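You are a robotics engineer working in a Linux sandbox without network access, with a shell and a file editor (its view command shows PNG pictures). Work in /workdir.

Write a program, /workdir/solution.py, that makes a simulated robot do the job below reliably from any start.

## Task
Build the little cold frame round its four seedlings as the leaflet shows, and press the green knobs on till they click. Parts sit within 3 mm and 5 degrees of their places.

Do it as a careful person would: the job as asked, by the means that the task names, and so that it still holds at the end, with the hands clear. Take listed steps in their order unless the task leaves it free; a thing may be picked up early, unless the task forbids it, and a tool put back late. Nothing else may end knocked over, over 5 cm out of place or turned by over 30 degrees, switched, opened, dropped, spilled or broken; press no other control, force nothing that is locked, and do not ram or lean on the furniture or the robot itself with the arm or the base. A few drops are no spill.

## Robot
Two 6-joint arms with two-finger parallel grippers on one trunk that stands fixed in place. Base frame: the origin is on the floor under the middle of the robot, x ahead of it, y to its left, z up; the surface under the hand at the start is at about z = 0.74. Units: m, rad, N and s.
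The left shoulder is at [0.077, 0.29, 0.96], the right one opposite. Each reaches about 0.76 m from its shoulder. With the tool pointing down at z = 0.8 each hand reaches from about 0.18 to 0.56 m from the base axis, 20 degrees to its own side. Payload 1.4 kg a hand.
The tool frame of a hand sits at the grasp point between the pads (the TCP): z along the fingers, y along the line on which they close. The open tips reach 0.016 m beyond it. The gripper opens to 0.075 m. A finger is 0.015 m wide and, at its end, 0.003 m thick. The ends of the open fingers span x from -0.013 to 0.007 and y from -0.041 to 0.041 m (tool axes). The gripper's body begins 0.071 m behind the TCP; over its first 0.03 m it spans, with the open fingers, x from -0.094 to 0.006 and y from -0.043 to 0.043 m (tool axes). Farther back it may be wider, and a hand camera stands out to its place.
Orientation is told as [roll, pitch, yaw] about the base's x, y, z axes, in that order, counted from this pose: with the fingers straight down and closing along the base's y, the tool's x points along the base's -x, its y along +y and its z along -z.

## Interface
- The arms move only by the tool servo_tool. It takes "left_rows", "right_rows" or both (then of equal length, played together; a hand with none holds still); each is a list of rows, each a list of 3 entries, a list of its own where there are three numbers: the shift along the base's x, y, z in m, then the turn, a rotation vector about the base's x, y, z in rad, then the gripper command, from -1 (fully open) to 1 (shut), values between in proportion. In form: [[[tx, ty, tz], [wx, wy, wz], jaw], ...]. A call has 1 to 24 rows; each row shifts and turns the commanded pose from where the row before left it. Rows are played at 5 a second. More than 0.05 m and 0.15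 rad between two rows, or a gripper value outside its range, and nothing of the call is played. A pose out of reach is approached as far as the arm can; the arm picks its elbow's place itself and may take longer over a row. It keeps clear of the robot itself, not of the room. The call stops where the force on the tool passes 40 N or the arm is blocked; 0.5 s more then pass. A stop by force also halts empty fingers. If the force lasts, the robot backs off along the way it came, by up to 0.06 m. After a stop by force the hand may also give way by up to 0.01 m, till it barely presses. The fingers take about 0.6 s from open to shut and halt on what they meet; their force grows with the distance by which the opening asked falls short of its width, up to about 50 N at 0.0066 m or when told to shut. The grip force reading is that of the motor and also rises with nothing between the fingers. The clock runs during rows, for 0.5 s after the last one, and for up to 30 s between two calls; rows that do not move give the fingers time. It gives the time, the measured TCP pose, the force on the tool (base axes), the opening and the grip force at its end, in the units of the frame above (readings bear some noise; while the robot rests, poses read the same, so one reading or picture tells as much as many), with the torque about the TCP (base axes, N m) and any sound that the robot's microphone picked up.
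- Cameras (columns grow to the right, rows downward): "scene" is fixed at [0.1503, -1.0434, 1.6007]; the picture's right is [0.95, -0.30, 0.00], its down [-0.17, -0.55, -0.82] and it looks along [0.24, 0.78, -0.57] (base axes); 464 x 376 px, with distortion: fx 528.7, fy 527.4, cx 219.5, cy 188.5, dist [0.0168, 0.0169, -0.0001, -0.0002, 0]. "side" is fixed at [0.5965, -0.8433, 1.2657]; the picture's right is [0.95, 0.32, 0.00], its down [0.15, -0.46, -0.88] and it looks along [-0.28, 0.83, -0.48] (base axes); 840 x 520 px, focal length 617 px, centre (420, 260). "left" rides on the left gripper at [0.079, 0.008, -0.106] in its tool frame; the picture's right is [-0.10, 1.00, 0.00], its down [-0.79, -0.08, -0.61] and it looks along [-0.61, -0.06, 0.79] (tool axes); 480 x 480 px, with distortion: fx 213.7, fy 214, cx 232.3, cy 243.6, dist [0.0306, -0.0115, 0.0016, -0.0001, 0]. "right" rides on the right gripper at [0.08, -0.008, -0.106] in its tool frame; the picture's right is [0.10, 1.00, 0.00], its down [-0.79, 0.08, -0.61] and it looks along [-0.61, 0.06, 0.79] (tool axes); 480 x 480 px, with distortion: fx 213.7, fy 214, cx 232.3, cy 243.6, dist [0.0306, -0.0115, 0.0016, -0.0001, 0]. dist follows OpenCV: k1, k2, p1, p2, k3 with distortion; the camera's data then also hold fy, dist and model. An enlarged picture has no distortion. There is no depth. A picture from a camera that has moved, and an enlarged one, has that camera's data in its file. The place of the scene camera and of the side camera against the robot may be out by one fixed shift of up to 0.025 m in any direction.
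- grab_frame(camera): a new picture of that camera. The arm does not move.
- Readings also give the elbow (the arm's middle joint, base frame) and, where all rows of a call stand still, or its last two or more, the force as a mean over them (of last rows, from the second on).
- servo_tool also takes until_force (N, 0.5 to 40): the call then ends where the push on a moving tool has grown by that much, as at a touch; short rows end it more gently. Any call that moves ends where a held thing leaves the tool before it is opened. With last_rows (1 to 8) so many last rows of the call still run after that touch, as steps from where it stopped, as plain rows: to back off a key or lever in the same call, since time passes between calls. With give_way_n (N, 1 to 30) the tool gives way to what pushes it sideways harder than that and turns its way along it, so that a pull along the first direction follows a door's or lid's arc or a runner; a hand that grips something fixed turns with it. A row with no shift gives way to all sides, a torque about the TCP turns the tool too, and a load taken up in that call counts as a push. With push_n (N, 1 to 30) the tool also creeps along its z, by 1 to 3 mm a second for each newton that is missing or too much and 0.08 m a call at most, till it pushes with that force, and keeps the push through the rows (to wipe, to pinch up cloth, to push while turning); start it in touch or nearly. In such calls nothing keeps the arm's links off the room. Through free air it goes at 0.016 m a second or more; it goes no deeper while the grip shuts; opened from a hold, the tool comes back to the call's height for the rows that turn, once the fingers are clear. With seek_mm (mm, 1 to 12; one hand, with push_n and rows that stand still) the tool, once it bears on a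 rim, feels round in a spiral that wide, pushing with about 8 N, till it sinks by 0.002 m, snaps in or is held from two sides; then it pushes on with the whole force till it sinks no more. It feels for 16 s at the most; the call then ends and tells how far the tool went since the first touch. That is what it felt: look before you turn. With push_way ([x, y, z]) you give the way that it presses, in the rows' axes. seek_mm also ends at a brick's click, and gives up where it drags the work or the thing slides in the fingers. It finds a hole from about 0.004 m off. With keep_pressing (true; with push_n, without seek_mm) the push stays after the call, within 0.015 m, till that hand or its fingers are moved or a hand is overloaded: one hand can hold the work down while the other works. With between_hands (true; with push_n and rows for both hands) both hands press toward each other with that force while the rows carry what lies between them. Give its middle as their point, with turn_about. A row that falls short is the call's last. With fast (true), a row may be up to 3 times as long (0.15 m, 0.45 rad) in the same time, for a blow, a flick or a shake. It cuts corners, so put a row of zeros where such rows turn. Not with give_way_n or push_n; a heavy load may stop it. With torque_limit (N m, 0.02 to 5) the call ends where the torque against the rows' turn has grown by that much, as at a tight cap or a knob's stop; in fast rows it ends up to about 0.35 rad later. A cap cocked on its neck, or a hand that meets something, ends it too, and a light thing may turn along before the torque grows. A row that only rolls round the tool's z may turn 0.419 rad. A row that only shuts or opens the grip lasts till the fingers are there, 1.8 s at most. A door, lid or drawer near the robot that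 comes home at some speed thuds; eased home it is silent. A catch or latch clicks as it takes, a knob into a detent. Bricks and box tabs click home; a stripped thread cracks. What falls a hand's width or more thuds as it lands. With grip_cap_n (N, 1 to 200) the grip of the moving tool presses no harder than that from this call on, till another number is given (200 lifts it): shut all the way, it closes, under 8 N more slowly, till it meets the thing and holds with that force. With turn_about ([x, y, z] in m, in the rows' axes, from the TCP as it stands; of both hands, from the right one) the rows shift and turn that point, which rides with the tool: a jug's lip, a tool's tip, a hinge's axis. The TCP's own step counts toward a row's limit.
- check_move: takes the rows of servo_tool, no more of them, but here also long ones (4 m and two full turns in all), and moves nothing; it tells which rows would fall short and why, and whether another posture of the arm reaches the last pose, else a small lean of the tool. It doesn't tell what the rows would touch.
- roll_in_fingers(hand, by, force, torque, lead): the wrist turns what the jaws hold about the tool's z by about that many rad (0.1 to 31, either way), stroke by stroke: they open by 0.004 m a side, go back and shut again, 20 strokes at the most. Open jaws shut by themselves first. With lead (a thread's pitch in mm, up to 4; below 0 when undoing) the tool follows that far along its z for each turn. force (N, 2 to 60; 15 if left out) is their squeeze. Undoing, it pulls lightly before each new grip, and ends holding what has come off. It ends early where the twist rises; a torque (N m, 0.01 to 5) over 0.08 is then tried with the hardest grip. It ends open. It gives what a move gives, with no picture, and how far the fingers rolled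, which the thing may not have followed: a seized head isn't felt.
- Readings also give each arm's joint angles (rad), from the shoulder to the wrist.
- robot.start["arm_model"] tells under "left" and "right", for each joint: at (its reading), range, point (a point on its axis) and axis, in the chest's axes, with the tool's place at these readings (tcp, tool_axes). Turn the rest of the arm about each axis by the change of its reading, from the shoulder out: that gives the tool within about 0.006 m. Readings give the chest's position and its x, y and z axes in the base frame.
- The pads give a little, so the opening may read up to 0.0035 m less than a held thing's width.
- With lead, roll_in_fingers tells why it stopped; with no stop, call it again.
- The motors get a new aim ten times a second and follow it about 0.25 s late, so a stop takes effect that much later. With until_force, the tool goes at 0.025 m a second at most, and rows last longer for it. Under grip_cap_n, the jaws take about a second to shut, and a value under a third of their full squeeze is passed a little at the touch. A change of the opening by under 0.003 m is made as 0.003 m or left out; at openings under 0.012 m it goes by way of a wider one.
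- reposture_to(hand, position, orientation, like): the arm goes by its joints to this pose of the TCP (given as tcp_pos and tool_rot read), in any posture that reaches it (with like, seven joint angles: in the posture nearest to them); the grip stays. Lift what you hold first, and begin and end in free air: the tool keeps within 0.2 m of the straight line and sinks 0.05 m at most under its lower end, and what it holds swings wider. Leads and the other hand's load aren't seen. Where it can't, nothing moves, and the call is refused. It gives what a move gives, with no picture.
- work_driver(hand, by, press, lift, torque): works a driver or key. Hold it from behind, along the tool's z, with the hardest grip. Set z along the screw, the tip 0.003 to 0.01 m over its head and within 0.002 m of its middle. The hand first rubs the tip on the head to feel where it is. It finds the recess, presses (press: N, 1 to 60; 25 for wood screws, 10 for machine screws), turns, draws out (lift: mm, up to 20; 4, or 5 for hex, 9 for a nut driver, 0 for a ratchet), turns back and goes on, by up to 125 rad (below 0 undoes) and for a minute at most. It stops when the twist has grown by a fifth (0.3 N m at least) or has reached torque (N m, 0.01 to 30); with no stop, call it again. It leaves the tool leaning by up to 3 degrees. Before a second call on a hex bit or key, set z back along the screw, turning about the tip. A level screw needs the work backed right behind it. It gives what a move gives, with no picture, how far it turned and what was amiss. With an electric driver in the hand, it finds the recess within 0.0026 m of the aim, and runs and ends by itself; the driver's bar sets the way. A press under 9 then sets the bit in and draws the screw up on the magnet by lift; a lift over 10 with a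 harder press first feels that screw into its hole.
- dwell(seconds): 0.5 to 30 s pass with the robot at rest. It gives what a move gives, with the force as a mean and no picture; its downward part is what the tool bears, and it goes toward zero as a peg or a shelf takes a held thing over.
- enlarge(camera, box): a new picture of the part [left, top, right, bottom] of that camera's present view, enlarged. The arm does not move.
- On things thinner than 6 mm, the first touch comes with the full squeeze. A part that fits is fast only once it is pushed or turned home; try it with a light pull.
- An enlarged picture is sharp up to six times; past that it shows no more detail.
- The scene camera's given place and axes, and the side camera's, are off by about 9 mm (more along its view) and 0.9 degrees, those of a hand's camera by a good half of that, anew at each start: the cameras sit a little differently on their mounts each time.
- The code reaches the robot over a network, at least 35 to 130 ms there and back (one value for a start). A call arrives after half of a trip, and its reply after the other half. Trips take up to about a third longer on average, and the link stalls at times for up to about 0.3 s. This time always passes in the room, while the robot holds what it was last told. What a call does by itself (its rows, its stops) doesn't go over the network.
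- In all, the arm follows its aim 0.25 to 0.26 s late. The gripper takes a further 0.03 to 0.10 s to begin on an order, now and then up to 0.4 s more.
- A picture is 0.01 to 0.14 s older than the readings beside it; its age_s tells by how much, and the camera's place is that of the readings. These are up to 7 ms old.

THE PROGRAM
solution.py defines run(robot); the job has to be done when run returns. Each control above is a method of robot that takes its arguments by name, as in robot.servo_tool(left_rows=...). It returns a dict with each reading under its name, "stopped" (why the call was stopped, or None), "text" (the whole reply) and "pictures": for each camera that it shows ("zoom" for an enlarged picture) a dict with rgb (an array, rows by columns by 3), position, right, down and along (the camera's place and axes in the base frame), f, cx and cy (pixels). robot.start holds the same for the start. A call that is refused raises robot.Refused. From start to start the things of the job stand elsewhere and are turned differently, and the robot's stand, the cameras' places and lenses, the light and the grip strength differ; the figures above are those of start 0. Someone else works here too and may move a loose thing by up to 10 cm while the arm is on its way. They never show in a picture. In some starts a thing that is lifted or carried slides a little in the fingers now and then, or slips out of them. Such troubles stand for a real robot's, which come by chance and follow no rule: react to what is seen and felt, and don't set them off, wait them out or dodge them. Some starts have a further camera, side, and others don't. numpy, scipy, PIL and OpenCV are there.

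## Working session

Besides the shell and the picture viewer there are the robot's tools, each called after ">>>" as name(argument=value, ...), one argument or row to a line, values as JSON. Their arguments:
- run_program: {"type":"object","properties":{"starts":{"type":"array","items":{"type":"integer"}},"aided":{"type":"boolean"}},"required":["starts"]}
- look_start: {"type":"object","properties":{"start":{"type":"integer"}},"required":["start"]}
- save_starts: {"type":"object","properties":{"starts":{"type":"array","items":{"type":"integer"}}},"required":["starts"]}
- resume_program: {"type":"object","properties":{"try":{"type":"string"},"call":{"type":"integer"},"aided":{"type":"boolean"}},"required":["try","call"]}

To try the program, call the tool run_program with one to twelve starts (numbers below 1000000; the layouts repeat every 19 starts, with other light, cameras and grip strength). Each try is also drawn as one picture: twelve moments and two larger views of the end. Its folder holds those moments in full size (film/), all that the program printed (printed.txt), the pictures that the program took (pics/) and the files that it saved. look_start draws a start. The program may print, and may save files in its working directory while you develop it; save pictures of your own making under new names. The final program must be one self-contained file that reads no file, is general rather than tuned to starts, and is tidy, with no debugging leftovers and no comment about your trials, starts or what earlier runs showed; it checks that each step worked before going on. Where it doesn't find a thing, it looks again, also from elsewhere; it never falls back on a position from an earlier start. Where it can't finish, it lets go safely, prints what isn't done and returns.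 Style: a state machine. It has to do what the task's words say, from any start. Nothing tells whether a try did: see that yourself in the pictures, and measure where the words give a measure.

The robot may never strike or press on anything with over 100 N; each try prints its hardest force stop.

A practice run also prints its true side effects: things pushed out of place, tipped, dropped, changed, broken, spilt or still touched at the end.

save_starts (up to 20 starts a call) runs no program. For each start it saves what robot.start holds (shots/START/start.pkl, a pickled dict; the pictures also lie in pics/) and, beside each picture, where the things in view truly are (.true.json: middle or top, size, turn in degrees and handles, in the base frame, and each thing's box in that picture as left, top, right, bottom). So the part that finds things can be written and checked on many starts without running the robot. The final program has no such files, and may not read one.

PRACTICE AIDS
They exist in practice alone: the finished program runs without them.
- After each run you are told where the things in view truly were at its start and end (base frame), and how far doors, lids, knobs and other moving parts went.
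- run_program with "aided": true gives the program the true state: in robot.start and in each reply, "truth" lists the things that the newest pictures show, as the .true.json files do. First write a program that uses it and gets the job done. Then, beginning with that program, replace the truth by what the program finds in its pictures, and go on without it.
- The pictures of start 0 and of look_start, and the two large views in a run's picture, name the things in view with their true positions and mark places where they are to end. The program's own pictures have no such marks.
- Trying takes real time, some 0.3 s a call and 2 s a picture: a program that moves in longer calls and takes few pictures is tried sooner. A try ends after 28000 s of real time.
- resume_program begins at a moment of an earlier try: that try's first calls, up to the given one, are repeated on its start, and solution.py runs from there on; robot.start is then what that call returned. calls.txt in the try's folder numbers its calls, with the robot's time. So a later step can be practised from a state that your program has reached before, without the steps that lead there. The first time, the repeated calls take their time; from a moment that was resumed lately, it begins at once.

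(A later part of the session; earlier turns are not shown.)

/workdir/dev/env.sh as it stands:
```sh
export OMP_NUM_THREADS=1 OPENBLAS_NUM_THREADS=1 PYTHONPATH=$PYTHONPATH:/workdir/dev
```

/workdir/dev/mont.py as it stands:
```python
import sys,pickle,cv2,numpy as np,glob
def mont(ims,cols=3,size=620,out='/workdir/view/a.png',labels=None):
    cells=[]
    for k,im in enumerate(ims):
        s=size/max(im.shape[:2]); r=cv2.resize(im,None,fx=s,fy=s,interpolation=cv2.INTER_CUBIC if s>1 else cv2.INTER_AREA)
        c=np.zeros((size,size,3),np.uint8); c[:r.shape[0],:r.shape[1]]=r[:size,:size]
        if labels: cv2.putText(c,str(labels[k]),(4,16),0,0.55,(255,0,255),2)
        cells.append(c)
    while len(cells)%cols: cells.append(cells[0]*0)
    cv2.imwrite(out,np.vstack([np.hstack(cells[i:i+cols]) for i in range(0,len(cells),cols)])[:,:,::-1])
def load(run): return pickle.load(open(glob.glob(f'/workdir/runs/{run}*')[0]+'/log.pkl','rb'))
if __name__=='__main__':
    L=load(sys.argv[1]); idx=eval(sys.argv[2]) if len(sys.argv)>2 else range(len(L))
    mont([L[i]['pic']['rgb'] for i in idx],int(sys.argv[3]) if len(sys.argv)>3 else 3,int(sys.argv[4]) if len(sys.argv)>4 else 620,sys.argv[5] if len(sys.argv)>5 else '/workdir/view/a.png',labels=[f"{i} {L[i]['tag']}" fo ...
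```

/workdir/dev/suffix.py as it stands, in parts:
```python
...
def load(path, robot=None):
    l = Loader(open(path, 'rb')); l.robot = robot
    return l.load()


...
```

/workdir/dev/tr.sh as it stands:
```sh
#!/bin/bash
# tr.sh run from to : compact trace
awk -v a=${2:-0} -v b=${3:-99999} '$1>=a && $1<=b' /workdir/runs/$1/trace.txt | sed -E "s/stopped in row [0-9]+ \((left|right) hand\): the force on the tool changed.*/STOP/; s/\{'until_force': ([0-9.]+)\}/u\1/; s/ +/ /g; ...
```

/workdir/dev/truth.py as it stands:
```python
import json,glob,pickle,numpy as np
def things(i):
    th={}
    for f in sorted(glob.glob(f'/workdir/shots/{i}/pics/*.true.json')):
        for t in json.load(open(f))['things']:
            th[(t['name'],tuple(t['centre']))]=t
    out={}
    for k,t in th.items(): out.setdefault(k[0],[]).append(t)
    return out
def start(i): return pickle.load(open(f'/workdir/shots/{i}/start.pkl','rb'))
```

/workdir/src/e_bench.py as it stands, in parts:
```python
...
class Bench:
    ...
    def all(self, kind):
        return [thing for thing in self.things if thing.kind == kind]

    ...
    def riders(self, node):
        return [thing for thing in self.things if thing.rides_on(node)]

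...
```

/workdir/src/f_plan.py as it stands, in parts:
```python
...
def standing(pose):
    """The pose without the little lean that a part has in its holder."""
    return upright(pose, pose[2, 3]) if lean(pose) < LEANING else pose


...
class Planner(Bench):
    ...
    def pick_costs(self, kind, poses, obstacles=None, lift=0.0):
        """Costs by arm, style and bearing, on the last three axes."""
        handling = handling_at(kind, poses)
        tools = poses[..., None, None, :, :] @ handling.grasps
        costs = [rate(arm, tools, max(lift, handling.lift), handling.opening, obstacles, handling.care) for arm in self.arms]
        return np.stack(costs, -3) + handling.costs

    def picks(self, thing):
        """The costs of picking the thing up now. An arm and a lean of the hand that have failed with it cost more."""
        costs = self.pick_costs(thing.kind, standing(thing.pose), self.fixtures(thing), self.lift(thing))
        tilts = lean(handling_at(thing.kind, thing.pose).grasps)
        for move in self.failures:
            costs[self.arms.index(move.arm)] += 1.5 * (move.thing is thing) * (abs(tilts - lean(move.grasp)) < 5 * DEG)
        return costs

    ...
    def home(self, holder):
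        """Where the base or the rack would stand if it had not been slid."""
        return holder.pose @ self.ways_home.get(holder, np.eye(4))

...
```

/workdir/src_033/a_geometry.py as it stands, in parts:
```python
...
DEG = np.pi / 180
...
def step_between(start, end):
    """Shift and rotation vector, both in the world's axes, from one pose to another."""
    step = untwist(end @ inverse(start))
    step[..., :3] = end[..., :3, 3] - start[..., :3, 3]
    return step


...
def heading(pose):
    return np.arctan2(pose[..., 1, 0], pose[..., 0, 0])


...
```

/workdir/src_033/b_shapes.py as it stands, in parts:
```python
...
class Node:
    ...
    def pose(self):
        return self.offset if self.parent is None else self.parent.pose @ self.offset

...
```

>>> run_program(
  starts=[55,56,58,61,65,66,67,68,69,70,71,72],
)

```text
start 55: the program ran to its end; ended at 1473 s after 1108 calls; force stops 0; side effects: none; picture: runs/036_start55/film.png
truly, at the start (base frame, m): frame base middle [0.489, 0.064, 0.751], turned -89.0 degrees; potted seedling middle [0.554, -0.385, 0.776], turned -47.0 degrees; potted seedling middle [0.461, -0.32, 0.776], turned -139.0 degrees; potted seedling middle [0.665, 0.059, 0.776], turned -13.0 degrees; potted seedling middle [0.37, -0.325, 0.776], turned -151.0 degrees; corner post middle [0.599, -0.104, 0.814], turned -172.0 degrees; corner post middle [0.607, -0.159, 0.814], turned 98.0 degrees; corner post middle [0.614, -0.215, 0.814], turned -172.0 degrees; corner post middle [0.622, -0.27, 0.814], turned 98.0 degrees; short pane middle [0.524, 0.274, 0.791], turned -73.0 degrees; short pane middle [0.562, 0.285, 0.791], turned -73.0 degrees; long pane middle [0.601, 0.297, 0.791], turned -73.0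 degrees; long pane middle [0.639, 0.308, 0.791], turned -73.0 degrees; top frame middle [0.382, 0.368, 0.748], turned -95.0 degrees; frame lid middle [0.413, -0.125, 0.755], turned -77.0 degrees; frame lid middle [0.361, -0.227, 0.755], turned -94.0 degrees
truly, at the end (base frame, m): frame base middle [0.453, 0.07, 0.751], turned -66.0 degrees; potted seedling middle [0.442, 0.018, 0.788], turned 8.0 degrees; potted seedling middle [0.497, 0.045, 0.788], turned -100.0 degrees; potted seedling middle [0.463, 0.121, 0.788], turned -49.0 degrees; potted seedling middle [0.407, 0.095, 0.788], turned -85.0 degrees; corner post middle [0.473, 0.184, 0.814], turned -156.0 degrees; corner post middle [0.433, -0.043, 0.814], turned 25.0 degrees; corner post middle [0.355, 0.13, 0.814], turned -66.0 degrees; corner post middle [0.551, 0.011, 0.814], turned 114.0 degrees; short pane middle [0.493, -0.016, 0.807], turned 24.0 degrees; short pane middle [0.414, 0.157, 0.807], turned 24.0 degrees; long pane middle [0.512, 0.097, 0.807], turned -66.0 degrees; long pane middle [0.394, 0.044, 0.807], turned -66.0 degrees; top frame middle [0.453, 0.071, 0.862], turned -66.0 degrees; frame lid middle [0.471, 0.031, 0.88], turned -66.0 degrees; frame lid middle [0.435, 0.113, 0.88], turned -66.0 degrees
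155 carry trouble: the right arm was stopped on its way: stopped in row 8 (right hand): the held thing left the tool; the commanded pose is now the measured one
857 grasp trouble: the knob is not where it should be
done {'pot': 4, 'post': 4, 'short pane': 2, 'long pane': 2, 'frame': 1, 'knob': 4, 'lid': 2} real 2605 cpu 334

start 56: the program ran to its end; ended at 1402 s after 1165 calls; force stops 0; side effects: none; picture: runs/036_start56/film.png
truly, at the start (base frame, m): frame base middle [0.443, 0.17, 0.751], turned -75.0 degrees; potted seedling middle [0.689, -0.199, 0.776], turned -45.0 degrees; potted seedling middle [0.427, -0.125, 0.776], turned -27.0 degrees; potted seedling middle [0.561, -0.296, 0.776], turned -134.0 degrees; potted seedling middle [0.339, -0.232, 0.776], turned 58.0 degrees; corner post middle [0.534, -0.02, 0.814], turned 175.0 degrees; corner post middle [0.529, -0.076, 0.814], turned 85.0 degrees; corner post middle [0.524, -0.132, 0.814], turned 175.0 degrees; corner post middle [0.52, -0.187, 0.814], turned 85.0 degrees; short pane middle [0.466, 0.423, 0.791], turned -83.0 degrees; short pane middle [0.505, 0.428, 0.791], turned -83.0 degrees; long pane middle [0.545, 0.432, 0.791], turned -83.0 degrees; long pane middle [0.585, 0.437, 0.791], turned -83.0 degrees; top frame middle [0.33, 0.438, 0.748], turned -91.0 degrees; frame lid middle [0.453, -0.293, 0.755], turned 1.0 degrees; frame lid middle [0.312, -0.101, 0.755], turned -158.0 degrees
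truly, at the end (base frame, m): frame base middle [0.444, 0.17, 0.751], turned -75.0 degrees; potted seedling middle [0.484, 0.138, 0.788], turned 14.0 degrees; potted seedling middle [0.403, 0.203, 0.788], turned 3.0 degrees; potted seedling middle [0.424, 0.121, 0.788], turned -89.0 degrees; potted seedling middle [0.464, 0.217, 0.788], turned 72.0 degrees; corner post middle [0.53, 0.094, 0.814], turned 105.0 degrees; corner post middle [0.405, 0.061, 0.814], turned 14.0 degrees; corner post middle [0.357, 0.245, 0.814], turned -75.0 degrees; corner post middle [0.483, 0.278, 0.814], turned -166.0 degrees; short pane middle [0.468, 0.078, 0.807], turned -165.0 degrees; short pane middle [0.421, 0.262, 0.807], turned -166.0 degrees; long pane middle [0.381, 0.153, 0.807], turned 105.0 degrees; long pane middle [0.507, 0.186, 0.807], turned 104.0 degrees; top frame middle [0.444, 0.17, 0.862], turned -75.0 degrees; frame lid middle [0.456, 0.126, 0.88], turned 104.0 degrees; frame lid middle [0.433, 0.212, 0.88], turned -75.0 degrees
958 insert trouble: the knob does not go in
done {'pot': 4, 'post': 4, 'short pane': 2, 'long pane': 2, 'frame': 1, 'knob': 4, 'lid': 2} real 2725 cpu 337

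start 58: the program ran to its end; ended at 1185 s after 979 calls; force stops 0; side effects: none; picture: runs/036_start58/film.png
truly, at the start (base frame, m): frame base middle [0.456, 0.121, 0.751], turned -91.0 degrees; potted seedling middle [0.489, -0.288, 0.776], turned -95.0 degrees; potted seedling middle [0.687, -0.217, 0.776], turned -49.0 degrees; potted seedling middle [0.296, -0.261, 0.776], turned -7.0 degrees; potted seedling middle [0.393, -0.256, 0.776], turned -18.0 degrees; corner post middle [0.512, -0.052, 0.814], turned -173.0 degrees; corner post middle [0.519, -0.107, 0.814], turned 97.0 degrees; corner post middle [0.526, -0.163, 0.814], turned -173.0 degrees; corner post middle [0.532, -0.218, 0.814], turned 97.0 degrees; short pane middle [0.473, 0.392, 0.791], turned -98.0 degrees; short pane middle [0.512, 0.386, 0.791], turned -98.0 degrees; long pane middle [0.552, 0.381, 0.791], turned -98.0 degrees; long pane middle [0.592, 0.375, 0.791], turned -98.0 degrees; top frame middle [0.329, 0.396, 0.748], turned -80.0 degrees; frame lid middle [0.34, -0.062, 0.755], turned -86.0 degrees; frame lid middle [0.28, -0.159, 0.755], turned 92.0 degrees
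truly, at the end (base frame, m): frame base middle [0.456, 0.121, 0.751], turned -91.0 degrees; potted seedling middle [0.487, 0.079, 0.788], turned -68.0 degrees; potted seedling middle [0.427, 0.164, 0.788], turned -65.0 degrees; potted seedling middle [0.488, 0.162, 0.788], turned 38.0 degrees; potted seedling middle [0.426, 0.08, 0.788], turned 73.0 degrees; corner post middle [0.522, 0.215, 0.814], turned 180.0 degrees; corner post middle [0.39, 0.026, 0.814], turned -1.0 degrees; corner post middle [0.393, 0.217, 0.814], turned -91.0 degrees; corner post middle [0.52, 0.025, 0.814], turned 89.0 degrees; short pane middle [0.456, 0.026, 0.807], turned 179.0 degrees; short pane middle [0.457, 0.216, 0.807], turned 179.0 degrees; long pane middle [0.392, 0.121, 0.807], turned 89.0 degrees; long pane middle [0.522, 0.12, 0.807], turned 89.0 degrees; top frame middle [0.457, 0.12, 0.862], turned -91.0 degrees; frame lid middle [0.458, 0.164, 0.88], turned -91.0 degrees; frame lid middle [0.457, 0.075, 0.88], turned 89.0 degrees
done {'pot': 4, 'post': 4, 'short pane': 2, 'long pane': 2, 'frame': 1, 'knob': 4, 'lid': 2} real 2412 cpu 331

start 61: the program ran to its end; ended at 1353 s after 1036 calls; force stops 0; side effects: none; picture: runs/036_start61/film.png
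truly, at the start (base frame, m): frame base middle [0.495, -0.064, 0.751], turned 170.0 degrees; potted seedling middle [0.29, -0.175, 0.776], turned 77.0 degrees; potted seedling middle [0.412, -0.44, 0.776], turned 84.0 degrees; potted seedling middle [0.589, -0.512, 0.776], turned 102.0 degrees; potted seedling middle [0.471, -0.286, 0.776], turned -92.0 degrees; corner post middle [0.54, -0.211, 0.814], turned 180.0 degrees; corner post middle [0.54, -0.267, 0.814], turned 90.0 degrees; corner post middle [0.54, -0.323, 0.814], turned 180.0 degrees; corner post middle [0.54, -0.379, 0.814], turned 90.0 degrees; short pane middle [0.492, 0.261, 0.791], turned -87.0 degrees; short pane middle [0.532, 0.263, 0.791], turned -87.0 degrees; long pane middle [0.572, 0.265, 0.791], turned -87.0 degrees; long pane middle [0.612, 0.267, 0.791], turned -87.0 degrees; top frame middle [0.374, 0.246, 0.748], turned -89.0 degrees; frame lid middle [0.363, -0.278, 0.755], turned -64.0 degrees; frame lid middle [0.315, -0.446, 0.755], turned -8.0 degrees
truly, at the end (base frame, m): frame base middle [0.464, -0.06, 0.751], turned 170.0 degrees; potted seedling middle [0.5, -0.096, 0.788], turned 6.0 degrees; potted seedling middle [0.512, -0.037, 0.788], turned 164.0 degrees; potted seedling middle [0.418, -0.081, 0.788], turned 153.0 degrees; potted seedling middle [0.429, -0.023, 0.788], turned -59.0 degrees; corner post middle [0.57, -0.013, 0.814], turned 170.0 degrees; corner post middle [0.359, -0.106, 0.814], turned -11.0 degrees; corner post middle [0.382, 0.021, 0.814], turned -100.0 degrees; corner post middle [0.546, -0.141, 0.814], turned 79.0 degrees; short pane middle [0.558, -0.077, 0.807], turned -100.0 degrees; short pane middle [0.371, -0.043, 0.807], turned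 -100.0 degrees; long pane middle [0.453, -0.123, 0.807], turned -10.0 degrees; long pane middle [0.477, 0.004, 0.807], turned -10.0 degrees; top frame middle [0.464, -0.06, 0.862], turned 170.0 degrees; frame lid middle [0.42, -0.051, 0.88], turned -9.0 degrees; frame lid middle [0.508, -0.068, 0.88], turned -10.0 degrees
done {'pot': 4, 'post': 4, 'short pane': 2, 'long pane': 2, 'frame': 1, 'knob': 4, 'lid': 2} real 2776 cpu 434

start 65: the program ran to its end; ended at 1155 s after 890 calls; force stops 0; side effects: none; picture: runs/036_start65/film.png
truly, at the start (base frame, m): frame base middle [0.44, 0.17, 0.751], turned -90.0 degrees; potted seedling middle [0.281, -0.294, 0.776], turned 114.0 degrees; potted seedling middle [0.411, -0.307, 0.776], turned 103.0 degrees; potted seedling middle [0.58, 0.183, 0.776], turned -65.0 degrees; potted seedling middle [0.629, -0.28, 0.776], turned 132.0 degrees; corner post middle [0.525, -0.054, 0.814], turned 164.0 degrees; corner post middle [0.51, -0.108, 0.814], turned 74.0 degrees; corner post middle [0.495, -0.162, 0.814], turned 164.0 degrees; corner post middle [0.48, -0.216, 0.814], turned 74.0 degrees; short pane middle [0.475, 0.482, 0.791], turned -95.0 degrees; short pane middle [0.515, 0.479, 0.791], turned -95.0 degrees; long pane middle [0.555, 0.475, 0.791], turned -95.0 degrees; long pane middle [0.594, 0.472, 0.791], turned -95.0 degrees; top frame middle [0.348, 0.446, 0.748], turned -89.0 degrees; frame lid middle [0.31, -0.027, 0.755], turned 22.0 degrees; frame lid middle [0.327, -0.176, 0.755], turned -10.0 degrees
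truly, at the end (base frame, m): frame base middle [0.44, 0.17, 0.751], turned -90.0 degrees; potted seedling middle [0.409, 0.214, 0.788], turned 99.0 degrees; potted seedling middle [0.471, 0.129, 0.788], turned 87.0 degrees; potted seedling middle [0.471, 0.212, 0.788], turned -66.0 degrees; potted seedling middle [0.411, 0.129, 0.788], turned 160.0 degrees; corner post middle [0.505, 0.075, 0.814], turned 91.0 degrees; corner post middle [0.505, 0.265, 0.814], turned 179.0 degrees; corner post middle [0.375, 0.265, 0.814], turned -90.0 degrees; corner post middle [0.375, 0.075, 0.814], turned 0.0 degrees; short pane middle [0.44, 0.075, 0.807], turned -180.0 degrees; short pane middle [0.44, 0.265, 0.807], turned 180.0 degrees; long pane middle [0.505, 0.17, 0.807], turned 90.0 degrees; long pane middle [0.375, 0.17, 0.807], turned 90.0 degrees; top frame middle [0.44, 0.171, 0.862], turned -90.0 degrees; frame lid middle [0.44, 0.125, 0.88], turned 90.0 degrees; frame lid middle [0.441, 0.216, 0.88], turned 90.0 degrees
204 grasp trouble: the pot is not where it should be
done {'pot': 4, 'post': 4, 'short pane': 2, 'long pane': 2, 'frame': 1, 'knob': 4, 'lid': 2} real 2257 cpu 312

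start 66: the program ran to its end; ended at 1884 s after 1181 calls; force stops 0; side effects: none; picture: runs/036_start66/film.png
truly, at the start (base frame, m): frame base middle [0.459, 0.136, 0.751], turned -89.0 degrees; potted seedling middle [0.618, 0.076, 0.776], turned 178.0 degrees; potted seedling middle [0.741, -0.093, 0.776], turned -166.0 degrees; potted seedling middle [0.471, -0.355, 0.776], turned -17.0 degrees; potted seedling middle [0.441, -0.262, 0.776], turned -74.0 degrees; corner post middle [0.546, -0.071, 0.814], turned 177.0 degrees; corner post middle [0.543, -0.127, 0.814], turned 87.0 degrees; corner post middle [0.54, -0.183, 0.814], turned 177.0 degrees; corner post middle [0.537, -0.239, 0.814], turned 87.0 degrees; short pane middle [0.478, 0.379, 0.791], turned -89.0 degrees; short pane middle [0.518, 0.379, 0.791], turned -89.0 degrees; long pane middle [0.558, 0.38, 0.791], turned -89.0 degrees; long pane middle [0.598, 0.38, 0.791], turned -89.0 degrees; top frame middle [0.343, 0.401, 0.748], turned -99.0 degrees; frame lid middle [0.345, -0.07, 0.755], turned -99.0 degrees; frame lid middle [0.322, -0.183, 0.755], turned -82.0 degrees
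truly, at the end (base frame, m): frame base middle [0.459, 0.136, 0.751], turned -89.0 degrees; potted seedling middle [0.489, 0.178, 0.788], turned -136.0 degrees; potted seedling middle [0.428, 0.179, 0.788], turned -150.0 degrees; potted seedling middle [0.43, 0.094, 0.788], turned 42.0 degrees; potted seedling middle [0.49, 0.096, 0.788], turned -57.0 degrees; corner post middle [0.522, 0.236, 0.815], turned -179.0 degrees; corner post middle [0.526, 0.042, 0.814], turned 91.0 degrees; corner post middle [0.392, 0.232, 0.814], turned -90.0 degrees; corner post middle [0.396, 0.039, 0.814], turned 1.0 degrees; short pane middle [0.46, 0.041, 0.807], turned -179.0 degrees; short pane middle [0.457, 0.234, 0.807], turned -178.0 degrees; long pane middle [0.393, 0.135, 0.807], turned 91.0 degrees; long pane middle [0.524, 0.137, 0.807], turned 91.0 degrees; top frame middle [0.459, 0.15, 0.889], turned -89.0 degrees; frame lid middle [0.345, -0.07, 0.755], turned -99.0 degrees; frame lid middle [0.322, -0.183, 0.755], turned -82.0 degrees
727 insert trouble: the frame is not where it should be
738 verify trouble: the frame is not where it should be
783 survey trouble: a frame is not to be found
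829 survey trouble: a frame is not to be found
879 survey trouble: a frame is not to be found
929 survey trouble: a frame is not to be found
979 survey trouble: a frame is not to be found
1029 survey trouble: a frame is not to be found
1079 survey trouble: a frame is not to be found
1129 survey trouble: a frame is not to be found
1179 survey trouble: a frame is not to be found
Stopped, since a frame is not to be found. Not done: 1 x frame, 4 x knob, 2 x lid.
done {'pot': 4, 'post': 4, 'short pane': 2, 'long pane': 2, 'frame': 0, 'knob': 0, 'lid': 0} real 3072 cpu 607

start 67: the program ran to its end; ended at 1521 s after 1154 calls; force stops 0; side effects: none; picture: runs/036_start67/film.png
truly, at the start (base frame, m): frame base middle [0.456, 0.16, 0.751], turned 82.0 degrees; potted seedling middle [0.404, -0.264, 0.776], turned -26.0 degrees; potted seedling middle [0.564, -0.281, 0.776], turned 167.0 degrees; potted seedling middle [0.31, -0.348, 0.776], turned 0.0 degrees; potted seedling middle [0.305, -0.219, 0.776], turned -28.0 degrees; corner post middle [0.559, -0.009, 0.814], turned -178.0 degrees; corner post middle [0.561, -0.065, 0.814], turned 92.0 degrees; corner post middle [0.563, -0.121, 0.814], turned -178.0 degrees; corner post middle [0.564, -0.177, 0.814], turned 92.0 degrees; short pane middle [0.502, 0.417, 0.791], turned -82.0 degrees; short pane middle [0.541, 0.423, 0.791], turned -82.0 degrees; long pane middle [0.581, 0.429, 0.791], turned -82.0 degrees; long pane middle [0.621, 0.435, 0.791], turned -82.0 degrees; top frame middle [0.357, 0.461, 0.748], turned 76.0 degrees; frame lid middle [0.347, -0.035, 0.755], turned -92.0 degrees; frame lid middle [0.391, -0.128, 0.755], turned -84.0 degrees
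truly, at the end (base frame, m): frame base middle [0.447, 0.153, 0.751], turned 88.0 degrees; potted seedling middle [0.476, 0.112, 0.788], turned 77.0 degrees; potted seedling middle [0.416, 0.112, 0.788], turned -165.0 degrees; potted seedling middle [0.419, 0.197, 0.788], turned -2.0 degrees; potted seedling middle [0.48, 0.194, 0.788], turned -60.0 degrees; corner post middle [0.514, 0.246, 0.814], turned 178.0 degrees; corner post middle [0.51, 0.056, 0.814], turned 88.0 degrees; corner post middle [0.384, 0.25, 0.814], turned -91.0 degrees; corner post middle [0.379, 0.06, 0.814], turned -2.0 degrees; short pane middle [0.445, 0.059, 0.807], turned 178.0 degrees; short pane middle [0.45, 0.248, 0.807], turned 178.0 degrees; long pane middle [0.382, 0.155, 0.807], turned 88.0 degrees; long pane middle [0.512, 0.151, 0.807], turned 88.0 degrees; top frame middle [0.447, 0.154, 0.862], turned 88.0 degrees; frame lid middle [0.446, 0.109, 0.88], turned -92.0 degrees; frame lid middle [0.447, 0.197, 0.88], turned -92.0 degrees
944 grasp trouble: the knob is not where it should be
done {'pot': 4, 'post': 4, 'short pane': 2, 'long pane': 2, 'frame': 1, 'knob': 4, 'lid': 2} real 3047 cpu 512

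start 68: the program ran to its end; ended at 1362 s after 900 calls; force stops 0; side effects: none; picture: runs/036_start68/film.png
truly, at the start (base frame, m): frame base middle [0.402, 0.148, 0.751], turned 2.0 degrees; potted seedling middle [0.49, 0.009, 0.776], turned -110.0 degrees; potted seedling middle [0.748, -0.264, 0.776], turned -77.0 degrees; potted seedling middle [0.467, -0.395, 0.776], turned -51.0 degrees; potted seedling middle [0.282, -0.283, 0.776], turned 165.0 degrees; corner post middle [0.487, -0.09, 0.814], turned -172.0 degrees; corner post middle [0.495, -0.146, 0.814], turned 98.0 degrees; corner post middle [0.502, -0.201, 0.814], turned -172.0 degrees; corner post middle [0.51, -0.256, 0.814], turned 98.0 degrees; short pane middle [0.491, 0.4, 0.791], turned -101.0 degrees; short pane middle [0.53, 0.392, 0.791], turned -101.0 degrees; long pane middle [0.569, 0.385, 0.791], turned -101.0 degrees; long pane middle [0.609, 0.377, 0.791], turned -101.0 degrees; top frame middle [0.35, 0.399, 0.748], turned -84.0 degrees; frame lid middle [0.386, -0.276, 0.755], turned 93.0 degrees; frame lid middle [0.34, -0.122, 0.755], turned -72.0 degrees
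truly, at the end (base frame, m): frame base middle [0.402, 0.148, 0.751], turned 2.0 degrees; potted seedling middle [0.443, 0.179, 0.788], turned -125.0 degrees; potted seedling middle [0.447, 0.12, 0.788], turned 15.0 degrees; potted seedling middle [0.361, 0.115, 0.788], turned 41.0 degrees; potted seedling middle [0.358, 0.176, 0.788], turned -59.0 degrees; corner post middle [0.495, 0.216, 0.814], turned -178.0 degrees; corner post middle [0.499, 0.086, 0.814], turned 92.0 degrees; corner post middle [0.305, 0.209, 0.814], turned -88.0 degrees; corner post middle [0.309, 0.08, 0.814], turned 2.0 degrees; short pane middle [0.497, 0.151, 0.807], turned 92.0 degrees; short pane middle [0.307, 0.144, 0.807], turned 92.0 degrees; long pane middle [0.4, 0.212, 0.807], turned -178.0 degrees; long pane middle [0.404, 0.083, 0.807], turned -178.0 degrees; top frame middle [0.402, 0.148, 0.862], turned -178.0 degrees; frame lid middle [0.358, 0.146, 0.88], turned -179.0 degrees; frame lid middle [0.446, 0.15, 0.88], turned 2.0 degrees
819 verify trouble: the lid is not where it should be
done {'pot': 4, 'post': 4, 'short pane': 2, 'long pane': 2, 'frame': 1, 'knob': 4, 'lid': 2} real 2669 cpu 411

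start 69: the program ran to its end; ended at 1198 s after 929 calls; force stops 0; side effects: none; picture: runs/036_start69/film.png
truly, at the start (base frame, m): frame base middle [0.448, 0.042, 0.751], turned -2.0 degrees; potted seedling middle [0.63, -0.011, 0.776], turned 107.0 degrees; potted seedling middle [0.452, -0.379, 0.776], turned -97.0 degrees; potted seedling middle [0.533, -0.456, 0.776], turned -111.0 degrees; potted seedling middle [0.373, -0.46, 0.776], turned -58.0 degrees; corner post middle [0.511, -0.139, 0.814], turned -150.0 degrees; corner post middle [0.54, -0.188, 0.814], turned 120.0 degrees; corner post middle [0.568, -0.236, 0.814], turned -150.0 degrees; corner post middle [0.596, -0.284, 0.814], turned 120.0 degrees; short pane middle [0.51, 0.319, 0.791], turned -93.0 degrees; short pane middle [0.55, 0.317, 0.791], turned -93.0 degrees; long pane middle [0.59, 0.315, 0.791], turned -93.0 degrees; long pane middle [0.63, 0.312, 0.791], turned -93.0 degrees; top frame middle [0.372, 0.338, 0.748], turned -89.0 degrees; frame lid middle [0.344, -0.178, 0.755], turned -73.0 degrees; frame lid middle [0.345, -0.297, 0.755], turned -83.0 degrees
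truly, at the end (base frame, m): frame base middle [0.436, 0.041, 0.751], turned 6.0 degrees; potted seedling middle [0.392, 0.067, 0.788], turned 83.0 degrees; potted seedling middle [0.474, 0.075, 0.788], turned -76.0 degrees; potted seedling middle [0.399, 0.007, 0.788], turned -60.0 degrees; potted seedling middle [0.48, 0.014, 0.788], turned 8.0 degrees; corner post middle [0.524, 0.115, 0.814], turned -175.0 degrees; corner post middle [0.349, -0.034, 0.814], turned 6.0 degrees; corner post middle [0.335, 0.096, 0.814], turned -86.0 degrees; corner post middle [0.537, -0.015, 0.814], turned 95.0 degrees; short pane middle [0.531, 0.05, 0.807], turned 96.0 degrees; short pane middle [0.341, 0.031, 0.807], turned 96.0 degrees; long pane middle [0.431, 0.105, 0.807], turned -174.0 degrees; long pane middle [0.443, -0.025, 0.807], turned -174.0 degrees; top frame middle [0.436, 0.04, 0.862], turned -174.0 degrees; frame lid middle [0.481, 0.045, 0.88], turned 6.0 degrees; frame lid middle [0.392, 0.035, 0.88], turned 6.0 degrees
87 grasp trouble: the knob is not where it should be
done {'pot': 4, 'post': 4, 'short pane': 2, 'long pane': 2, 'frame': 1, 'knob': 4, 'lid': 2} real 2171 cpu 267

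start 70: the program ran to its end; ended at 1324 s after 1037 calls; force stops 0; side effects: none; picture: runs/036_start70/film.png
truly, at the start (base frame, m): frame base middle [0.49, 0.07, 0.751], turned -90.0 degrees; potted seedling middle [0.643, 0.119, 0.776], turned -116.0 degrees; potted seedling middle [0.513, -0.332, 0.776], turned 133.0 degrees; potted seedling middle [0.5, -0.095, 0.776], turned 61.0 degrees; potted seedling middle [0.412, -0.395, 0.776], turned 104.0 degrees; corner post middle [0.599, -0.12, 0.814], turned -175.0 degrees; corner post middle [0.604, -0.176, 0.814], turned 95.0 degrees; corner post middle [0.609, -0.232, 0.814], turned -175.0 degrees; corner post middle [0.614, -0.288, 0.814], turned 95.0 degrees; short pane middle [0.544, 0.353, 0.791], turned -82.0 degrees; short pane middle [0.584, 0.359, 0.791], turned -82.0 degrees; long pane middle [0.623, 0.364, 0.791], turned -82.0 degrees; long pane middle [0.663, 0.37, 0.791], turned -82.0 degrees; top frame middle [0.409, 0.366, 0.748], turned -91.0 degrees; frame lid middle [0.359, -0.125, 0.755], turned -82.0 degrees; frame lid middle [0.383, -0.25, 0.755], turned -142.0 degrees
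truly, at the end (base frame, m): frame base middle [0.451, 0.063, 0.751], turned -66.0 degrees; potted seedling middle [0.463, 0.115, 0.788], turned 149.0 degrees; potted seedling middle [0.442, 0.012, 0.788], turned 157.0 degrees; potted seedling middle [0.408, 0.09, 0.788], turned 100.0 degrees; potted seedling middle [0.497, 0.037, 0.788], turned 114.0 degrees; corner post middle [0.472, 0.176, 0.814], turned -157.0 degrees; corner post middle [0.431, -0.051, 0.814], turned 24.0 degrees; corner post middle [0.354, 0.123, 0.814], turned -66.0 degrees; corner post middle [0.55, 0.003, 0.814], turned 114.0 degrees; short pane middle [0.49, -0.025, 0.807], turned 24.0 degrees; short pane middle [0.412, 0.149, 0.807], turned 24.0 degrees; long pane middle [0.511, 0.089, 0.807], turned -66.0 degrees; long pane middle [0.642, 0.388, 0.791], turned -55.0 degrees; top frame middle [0.409, 0.366, 0.748], turned -91.0 degrees; frame lid middle [0.359, -0.125, 0.755], turned -82.0 degrees; frame lid middle [0.383, -0.25, 0.755], turned -142.0 degrees
719 choose trouble: no grasp gets a long pane to its place
743 choose trouble: no grasp gets a long pane to its place
772 choose trouble: no grasp gets a long pane to its place
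805 choose trouble: no grasp gets a long pane to its place
838 choose trouble: no grasp gets a long pane to its place
871 choose trouble: no grasp gets a long pane to its place
904 choose trouble: no grasp gets a long pane to its place
937 choose trouble: no grasp gets a long pane to its place
970 choose trouble: no grasp gets a long pane to its place
1003 choose trouble: no grasp gets a long pane to its place
1036 choose trouble: no grasp gets a long pane to its place
Stopped, since no grasp gets a long pane to its place. Not done: 1 x long pane, 1 x frame, 4 x knob, 2 x lid.
done {'pot': 4, 'post': 4, 'short pane': 2, 'long pane': 1, 'frame': 0, 'knob': 0, 'lid': 0} real 2304 cpu 293

start 71: the program ran to its end; ended at 1436 s after 1000 calls; force stops 0; side effects: none; picture: runs/036_start71/film.png
truly, at the start (base frame, m): frame base middle [0.446, 0.173, 0.751], turned -88.0 degrees; potted seedling middle [0.678, -0.044, 0.776], turned 73.0 degrees; potted seedling middle [0.602, 0.117, 0.776], turned 134.0 degrees; potted seedling middle [0.297, -0.264, 0.776], turned 179.0 degrees; potted seedling middle [0.466, -0.242, 0.776], turned 81.0 degrees; corner post middle [0.531, 0.007, 0.814], turned 179.0 degrees; corner post middle [0.53, -0.049, 0.814], turned 89.0 degrees; corner post middle [0.529, -0.105, 0.814], turned 179.0 degrees; corner post middle [0.529, -0.161, 0.814], turned 89.0 degrees; short pane middle [0.484, 0.454, 0.791], turned -90.0 degrees; short pane middle [0.524, 0.455, 0.791], turned -90.0 degrees; long pane middle [0.564, 0.455, 0.791], turned -90.0 degrees; long pane middle [0.604, 0.455, 0.791], turned -90.0 degrees; top frame middle [0.348, 0.449, 0.748], turned -92.0 degrees; frame lid middle [0.386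, -0.017, 0.755], turned -100.0 degrees; frame lid middle [0.304, -0.141, 0.755], turned 97.0 degrees
truly, at the end (base frame, m): frame base middle [0.446, 0.173, 0.751], turned -88.0 degrees; potted seedling middle [0.479, 0.134, 0.788], turned 106.0 degrees; potted seedling middle [0.413, 0.215, 0.788], turned -149.0 degrees; potted seedling middle [0.474, 0.215, 0.788], turned -88.0 degrees; potted seedling middle [0.419, 0.131, 0.788], turned 143.0 degrees; corner post middle [0.378, 0.265, 0.814], turned -88.0 degrees; corner post middle [0.515, 0.081, 0.814], turned 94.0 degrees; corner post middle [0.508, 0.271, 0.814], turned -177.0 degrees; corner post middle [0.385, 0.075, 0.814], turned 2.0 degrees; short pane middle [0.449, 0.077, 0.807], turned -178.0 degrees; short pane middle [0.443, 0.268, 0.807], turned -178.0 degrees; long pane middle [0.511, 0.175, 0.807], turned 92.0 degrees; long pane middle [0.381, 0.17, 0.807], turned 92.0 degrees; top frame middle [0.446, 0.173, 0.862], turned -88.0 degrees; frame lid middle [0.444, 0.218, 0.88], turned -88.0 degrees; frame lid middle [0.447, 0.129, 0.88], turned 92.0 degrees
done {'pot': 4, 'post': 4, 'short pane': 2, 'long pane': 2, 'frame': 1, 'knob': 4, 'lid': 2} real 2960 cpu 552

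start 72: the program ran to its end; ended at 1226 s after 953 calls; force stops 0; side effects: none; picture: runs/036_start72/film.png
truly, at the start (base frame, m): frame base middle [0.434, 0.161, 0.751], turned -83.0 degrees; potted seedling middle [0.752, -0.027, 0.776], turned -171.0 degrees; potted seedling middle [0.453, -0.103, 0.776], turned -23.0 degrees; potted seedling middle [0.427, -0.193, 0.776], turned -155.0 degrees; potted seedling middle [0.391, -0.326, 0.776], turned 97.0 degrees; corner post middle [0.543, -0.02, 0.814], turned 175.0 degrees; corner post middle [0.538, -0.076, 0.814], turned 85.0 degrees; corner post middle [0.534, -0.132, 0.814], turned 175.0 degrees; corner post middle [0.529, -0.187, 0.814], turned 85.0 degrees; short pane middle [0.496, 0.446, 0.791], turned -81.0 degrees; short pane middle [0.536, 0.452, 0.791], turned -81.0 degrees; long pane middle [0.575, 0.459, 0.791], turned -81.0 degrees; long pane middle [0.615, 0.465, 0.791], turned -81.0 degrees; top frame middle [0.355, 0.484, 0.748], turned -93.0 degrees; frame lid middle [0.317, -0.03, 0.755], turned -91.0 degrees; frame lid middle [0.302, -0.171, 0.755], turned -82.0 degrees
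truly, at the end (base frame, m): frame base middle [0.434, 0.161, 0.751], turned -83.0 degrees; potted seedling middle [0.4, 0.2, 0.788], turned -150.0 degrees; potted seedling middle [0.459, 0.206, 0.788], turned -31.0 degrees; potted seedling middle [0.41, 0.116, 0.788], turned -104.0 degrees; potted seedling middle [0.469, 0.122, 0.788], turned 89.0 degrees; corner post middle [0.487, 0.263, 0.814], turned -173.0 degrees; corner post middle [0.51, 0.074, 0.814], turned 98.0 degrees; corner post middle [0.357, 0.247, 0.814], turned -83.0 degrees; corner post middle [0.38, 0.059, 0.814], turned 7.0 degrees; short pane middle [0.445, 0.066, 0.807], turned -173.0 degrees; short pane middle [0.422, 0.255, 0.807], turned -173.0 degrees; long pane middle [0.498, 0.169, 0.807], turned 97.0 degrees; long pane middle [0.368, 0.153, 0.807], turned 97.0 degrees; top frame middle [0.434, 0.161, 0.862], turned -83.0 degrees; frame lid middle [0.429, 0.205, 0.88], turned -83.0 degrees; frame lid middle [0.438, 0.116, 0.88], turned -83.0 degrees
done {'pot': 4, 'post': 4, 'short pane': 2, 'long pane': 2, 'frame': 1, 'knob': 4, 'lid': 2} real 2307 cpu 291
```

```bash
cd /workdir/dev; . ./env.sh; for s in 55 56 58 61 65 67 68 69 71 72; do echo -n "$s:$(grep -c "snap" /workdir/runs/036_start$s/trace.txt)/$(grep -c "pop" /workdir/runs/036_start$s/trace.txt) "; done; echo; W=150 bash tr.sh 036_start66 700 740; echo;  grep "STATE grasp.*pane" /workdir/runs/036_start70/trace.txt | cut -c1-150; sed -i 's/035_start51/036_start70/' t1.py; cat > t1.py <<'E'
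from util import *
fs=sorted(glob.glob('/workdir/runs/036_start70/snaps/*.pkl'),key=lambda p:int(os.path.basename(p)[:-4]))
for f in fs:
    name,n,job=load(f)
    if name in('grasp',) and 'pane' in job.move.thing.kind or n==719:
        rack,=job.all('pane rack'); print(n,name,(rack.pose[:2,3]*1000).round(),round(heading(rack.pose)/DEG),(step_between(job.home(rack),rack.pose)*[1000,1000,1000,57.3,57.3,57.3]).round(1),[(round(job.pick_costs(t.kind,t.pose).min(),1),round(job.pick_costs(t.kind,standing(t.pose)).min(),1),round(job.picks(t).min(),1)) for t in job.riders(rack)[-1:]])
E
python t1.py
```

```text
55:4/0 56:4/0 58:4/0 61:4/0 65:4/0 67:4/0 68:4/0 69:4/0 71:4/0 72:4/0 
700 l 1 rows u10 at [397.0, 131.9, 938.2] F [-0.9, 1.3, 0.1] w 3.1 g 49.8 
702 fit 188 measure long pane [0.57 0.87 0.74 0.74 0.68 0.52] base 0.3/0.0 hand 0.7/0.2 hand 0.2/0.0 long 0.2/0.2
702 off [-0.66 0.31 95.4 ] [ 0.04 0.28 -0.06] miss 0.8
703 l 1 rows u8 at [395.9, 131.1, 935.4] F [-1.2, 1.0, -1.5] w 3.1 g 50.3 STOP
705 fit 189 measure long pane [0.57 0.86 0.75 0.74 0.7 0.52] base 0.4/0.1 hand 0.2/0.3 hand 0.4/0.1 long 0.3/0.1
705 off [-1.43 -0.49 92.71] [-0.47 0.53 -0. ] miss 1.5
708 fit 190 measure long pane [0.57 0.87 0.74 0.73 0.73 0.48] base 0.2/0.1 hand 0.6/0.3 hand 0.1/0.0 long 0.3/0.1
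708 off [-0.21 -0.61 94.8 ] [-0.41 0.23 0.06] miss 0.7
709 l 1 rows u8 at [396.7, 131.3, 929.2] F [0.2, 0.3, 0.0] w 3.1 g 49.8 
710 l 4 rows u8 at [396.4, 132.3, 843.2] F [-0.6, 0.6, 0.5] w 3.1 g 49.7 STOP
712 fit 191 measure long pane [0.66 0.79 0.82 0.68 0.75 0. ] base 0.4/0.1 hand 1.6/0.4 hand 0.7/0.1 long 0.6/0.3
712 off [-0.68 0.6 0.01] [-0.02 0.05 -0.06] miss 1.0
712 STATE release
713 l 1 rows {} at [396.4, 132.2, 843.3] F [-0.8, -0.1, 0.2] w 10.2 g 0.0 
714 STATE verify
716 fit 192 measure long pane [0.71 0.78 0.81 0.72 0.72 0.55] base 0.3/0.0 hand 0.4/0.3 hand 0.2/0.1 long 1.0/0.5
716 off [-0.57 0.84 -0.17] [-0.18 0.27 -0.35] miss 1.4
716 STATE choose
716 STATE grasp left frame [343.13 401.96 740. ] to [459. 135. 854.] tilt 20
718 fit 193 sight frame [0.98] hand 0.8/0.2 frame 1.5/0.1
719 l 3 rows u12 at [337.8, 403.7, 763.3] F [0.4, -0.9, -0.4] w 42.2 g 0.0 
720 l 1 rows u12 at [337.0, 405.0, 762.5] F [-1.3, -0.5, 0.9] w 42.2 g 0.0 
721 l 1 rows u12 at [336.5, 404.7, 761.8] F [-0.1, 0.0, 0.2] w 42.2 g 0.1 
722 fit 194 sight frame [0.98] hand 0.5/0.2 frame 0.4/0.1
723 l 1 rows {'grip_cap_n': 200} at [336.1, 405.7, 761.8] F [1.7, 1.3, 3.7] w 25.2 g 49.6 
724 STATE carry
725 fit 195 carry frame [0.34] frame 2.1/3.3
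727 STATE insert
727 TROUBLE the frame is not where it should be
727 STATE recover
728 l 1 rows {} at [454.1, 136.2, 916.1] F [-1.3, 1.3, -1.3] w 15.0 g 50.6 
728 STATE release
729 l 1 rows {} at [453.9, 133.2, 916.2] F [-1.6, 0.0, -1.1] w 32.0 g 0.0 
730 STATE verify
732 fit 196 measure frame [0.24 0.6 0.79 0.74 0.56 0.39] base 1.4/0.1 hand 1.8/0.4 hand 1.2/0.3 frame 2.9/1.4
732 off [0. 0. 0.] [ 0. 0. -0.] miss 0.0
735 fit 197 measure frame [0.21 0.69 0.79 0.6 0.58 0.2 ] base 2.5/0.1 hand 2.8/1.0 hand 3.1/0.1 frame 2.7/0.7
735 off [0. 0. 0.] [0. 0. 0.] miss 0.0
738 fit 198 measure frame [0.24 0.64 0.81 0.6 0.54 0.32] base 2.1/0.4 hand 1.4/0.5 hand 1.0/0.4 frame 2.1/1.3
738 off [0. 0. 0.] [0. 0. 0.] miss 0.0
738 TROUBLE the frame is not where it should be
738 STATE recover
739 l 1 rows {} at [391.4, 326.0, 1026.5] F [-0.6, 0.3, -1.2] w 32.0 g 0.1 
740 l 1 rows {} at [391.1, 325.4, 1026.3] F [0.7, 0.2, -0.1] w 42.2 g 0.1 

 479  556.0 STATE grasp left short pane [540.01 355.52 745.1 ] to [600. 364. 739.] tilt 20
 490  577.5 STATE grasp left short pane [564.38 318.78 745.32] to [584. 360. 739.] tilt 20
 500  593.7 STATE grasp left short pane [542.67 319.33 745.39] to [489. -23. 762.] tilt 50
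 645  785.1 STATE grasp left short pane [573.08 342.95 745.33] to [411. 150. 762.] tilt 20
 682  833.6 STATE grasp left long pane [607.09 365.21 745.75] to [510.  90. 762.] tilt 30
479 grasp [600. 364.] -82 [0. 0. 0. 0. 0. 0.] [(np.float64(inf), np.float64(inf), np.float64(inf))]
490 grasp [594. 370.] -32 [-5.7  6.7  0.1  0.   0.  50.2] [(np.float64(0.6), np.float64(0.8), np.float64(1.0))]
500 grasp [591. 355.] -55 [-9.3 -9.6  0.3  0.   0.  26.3] [(np.float64(1.5), np.float64(inf), np.float64(inf))]
645 grasp [590. 355.] -55 [-9.3 -9.5  0.3  0.   0.  26.3] [(np.float64(1.5), np.float64(inf), np.float64(inf))]
682 grasp [590. 353.] -55 [-9.3 -9.6  0.3  0.   0.  26.3] [(np.float64(1.5), np.float64(inf), np.float64(inf))]
719 survey [590. 353.] -55 [-9.3 -9.5  0.3  0.   0.  26.3] [(np.float64(1.5), np.float64(inf), np.float64(inf))]
```

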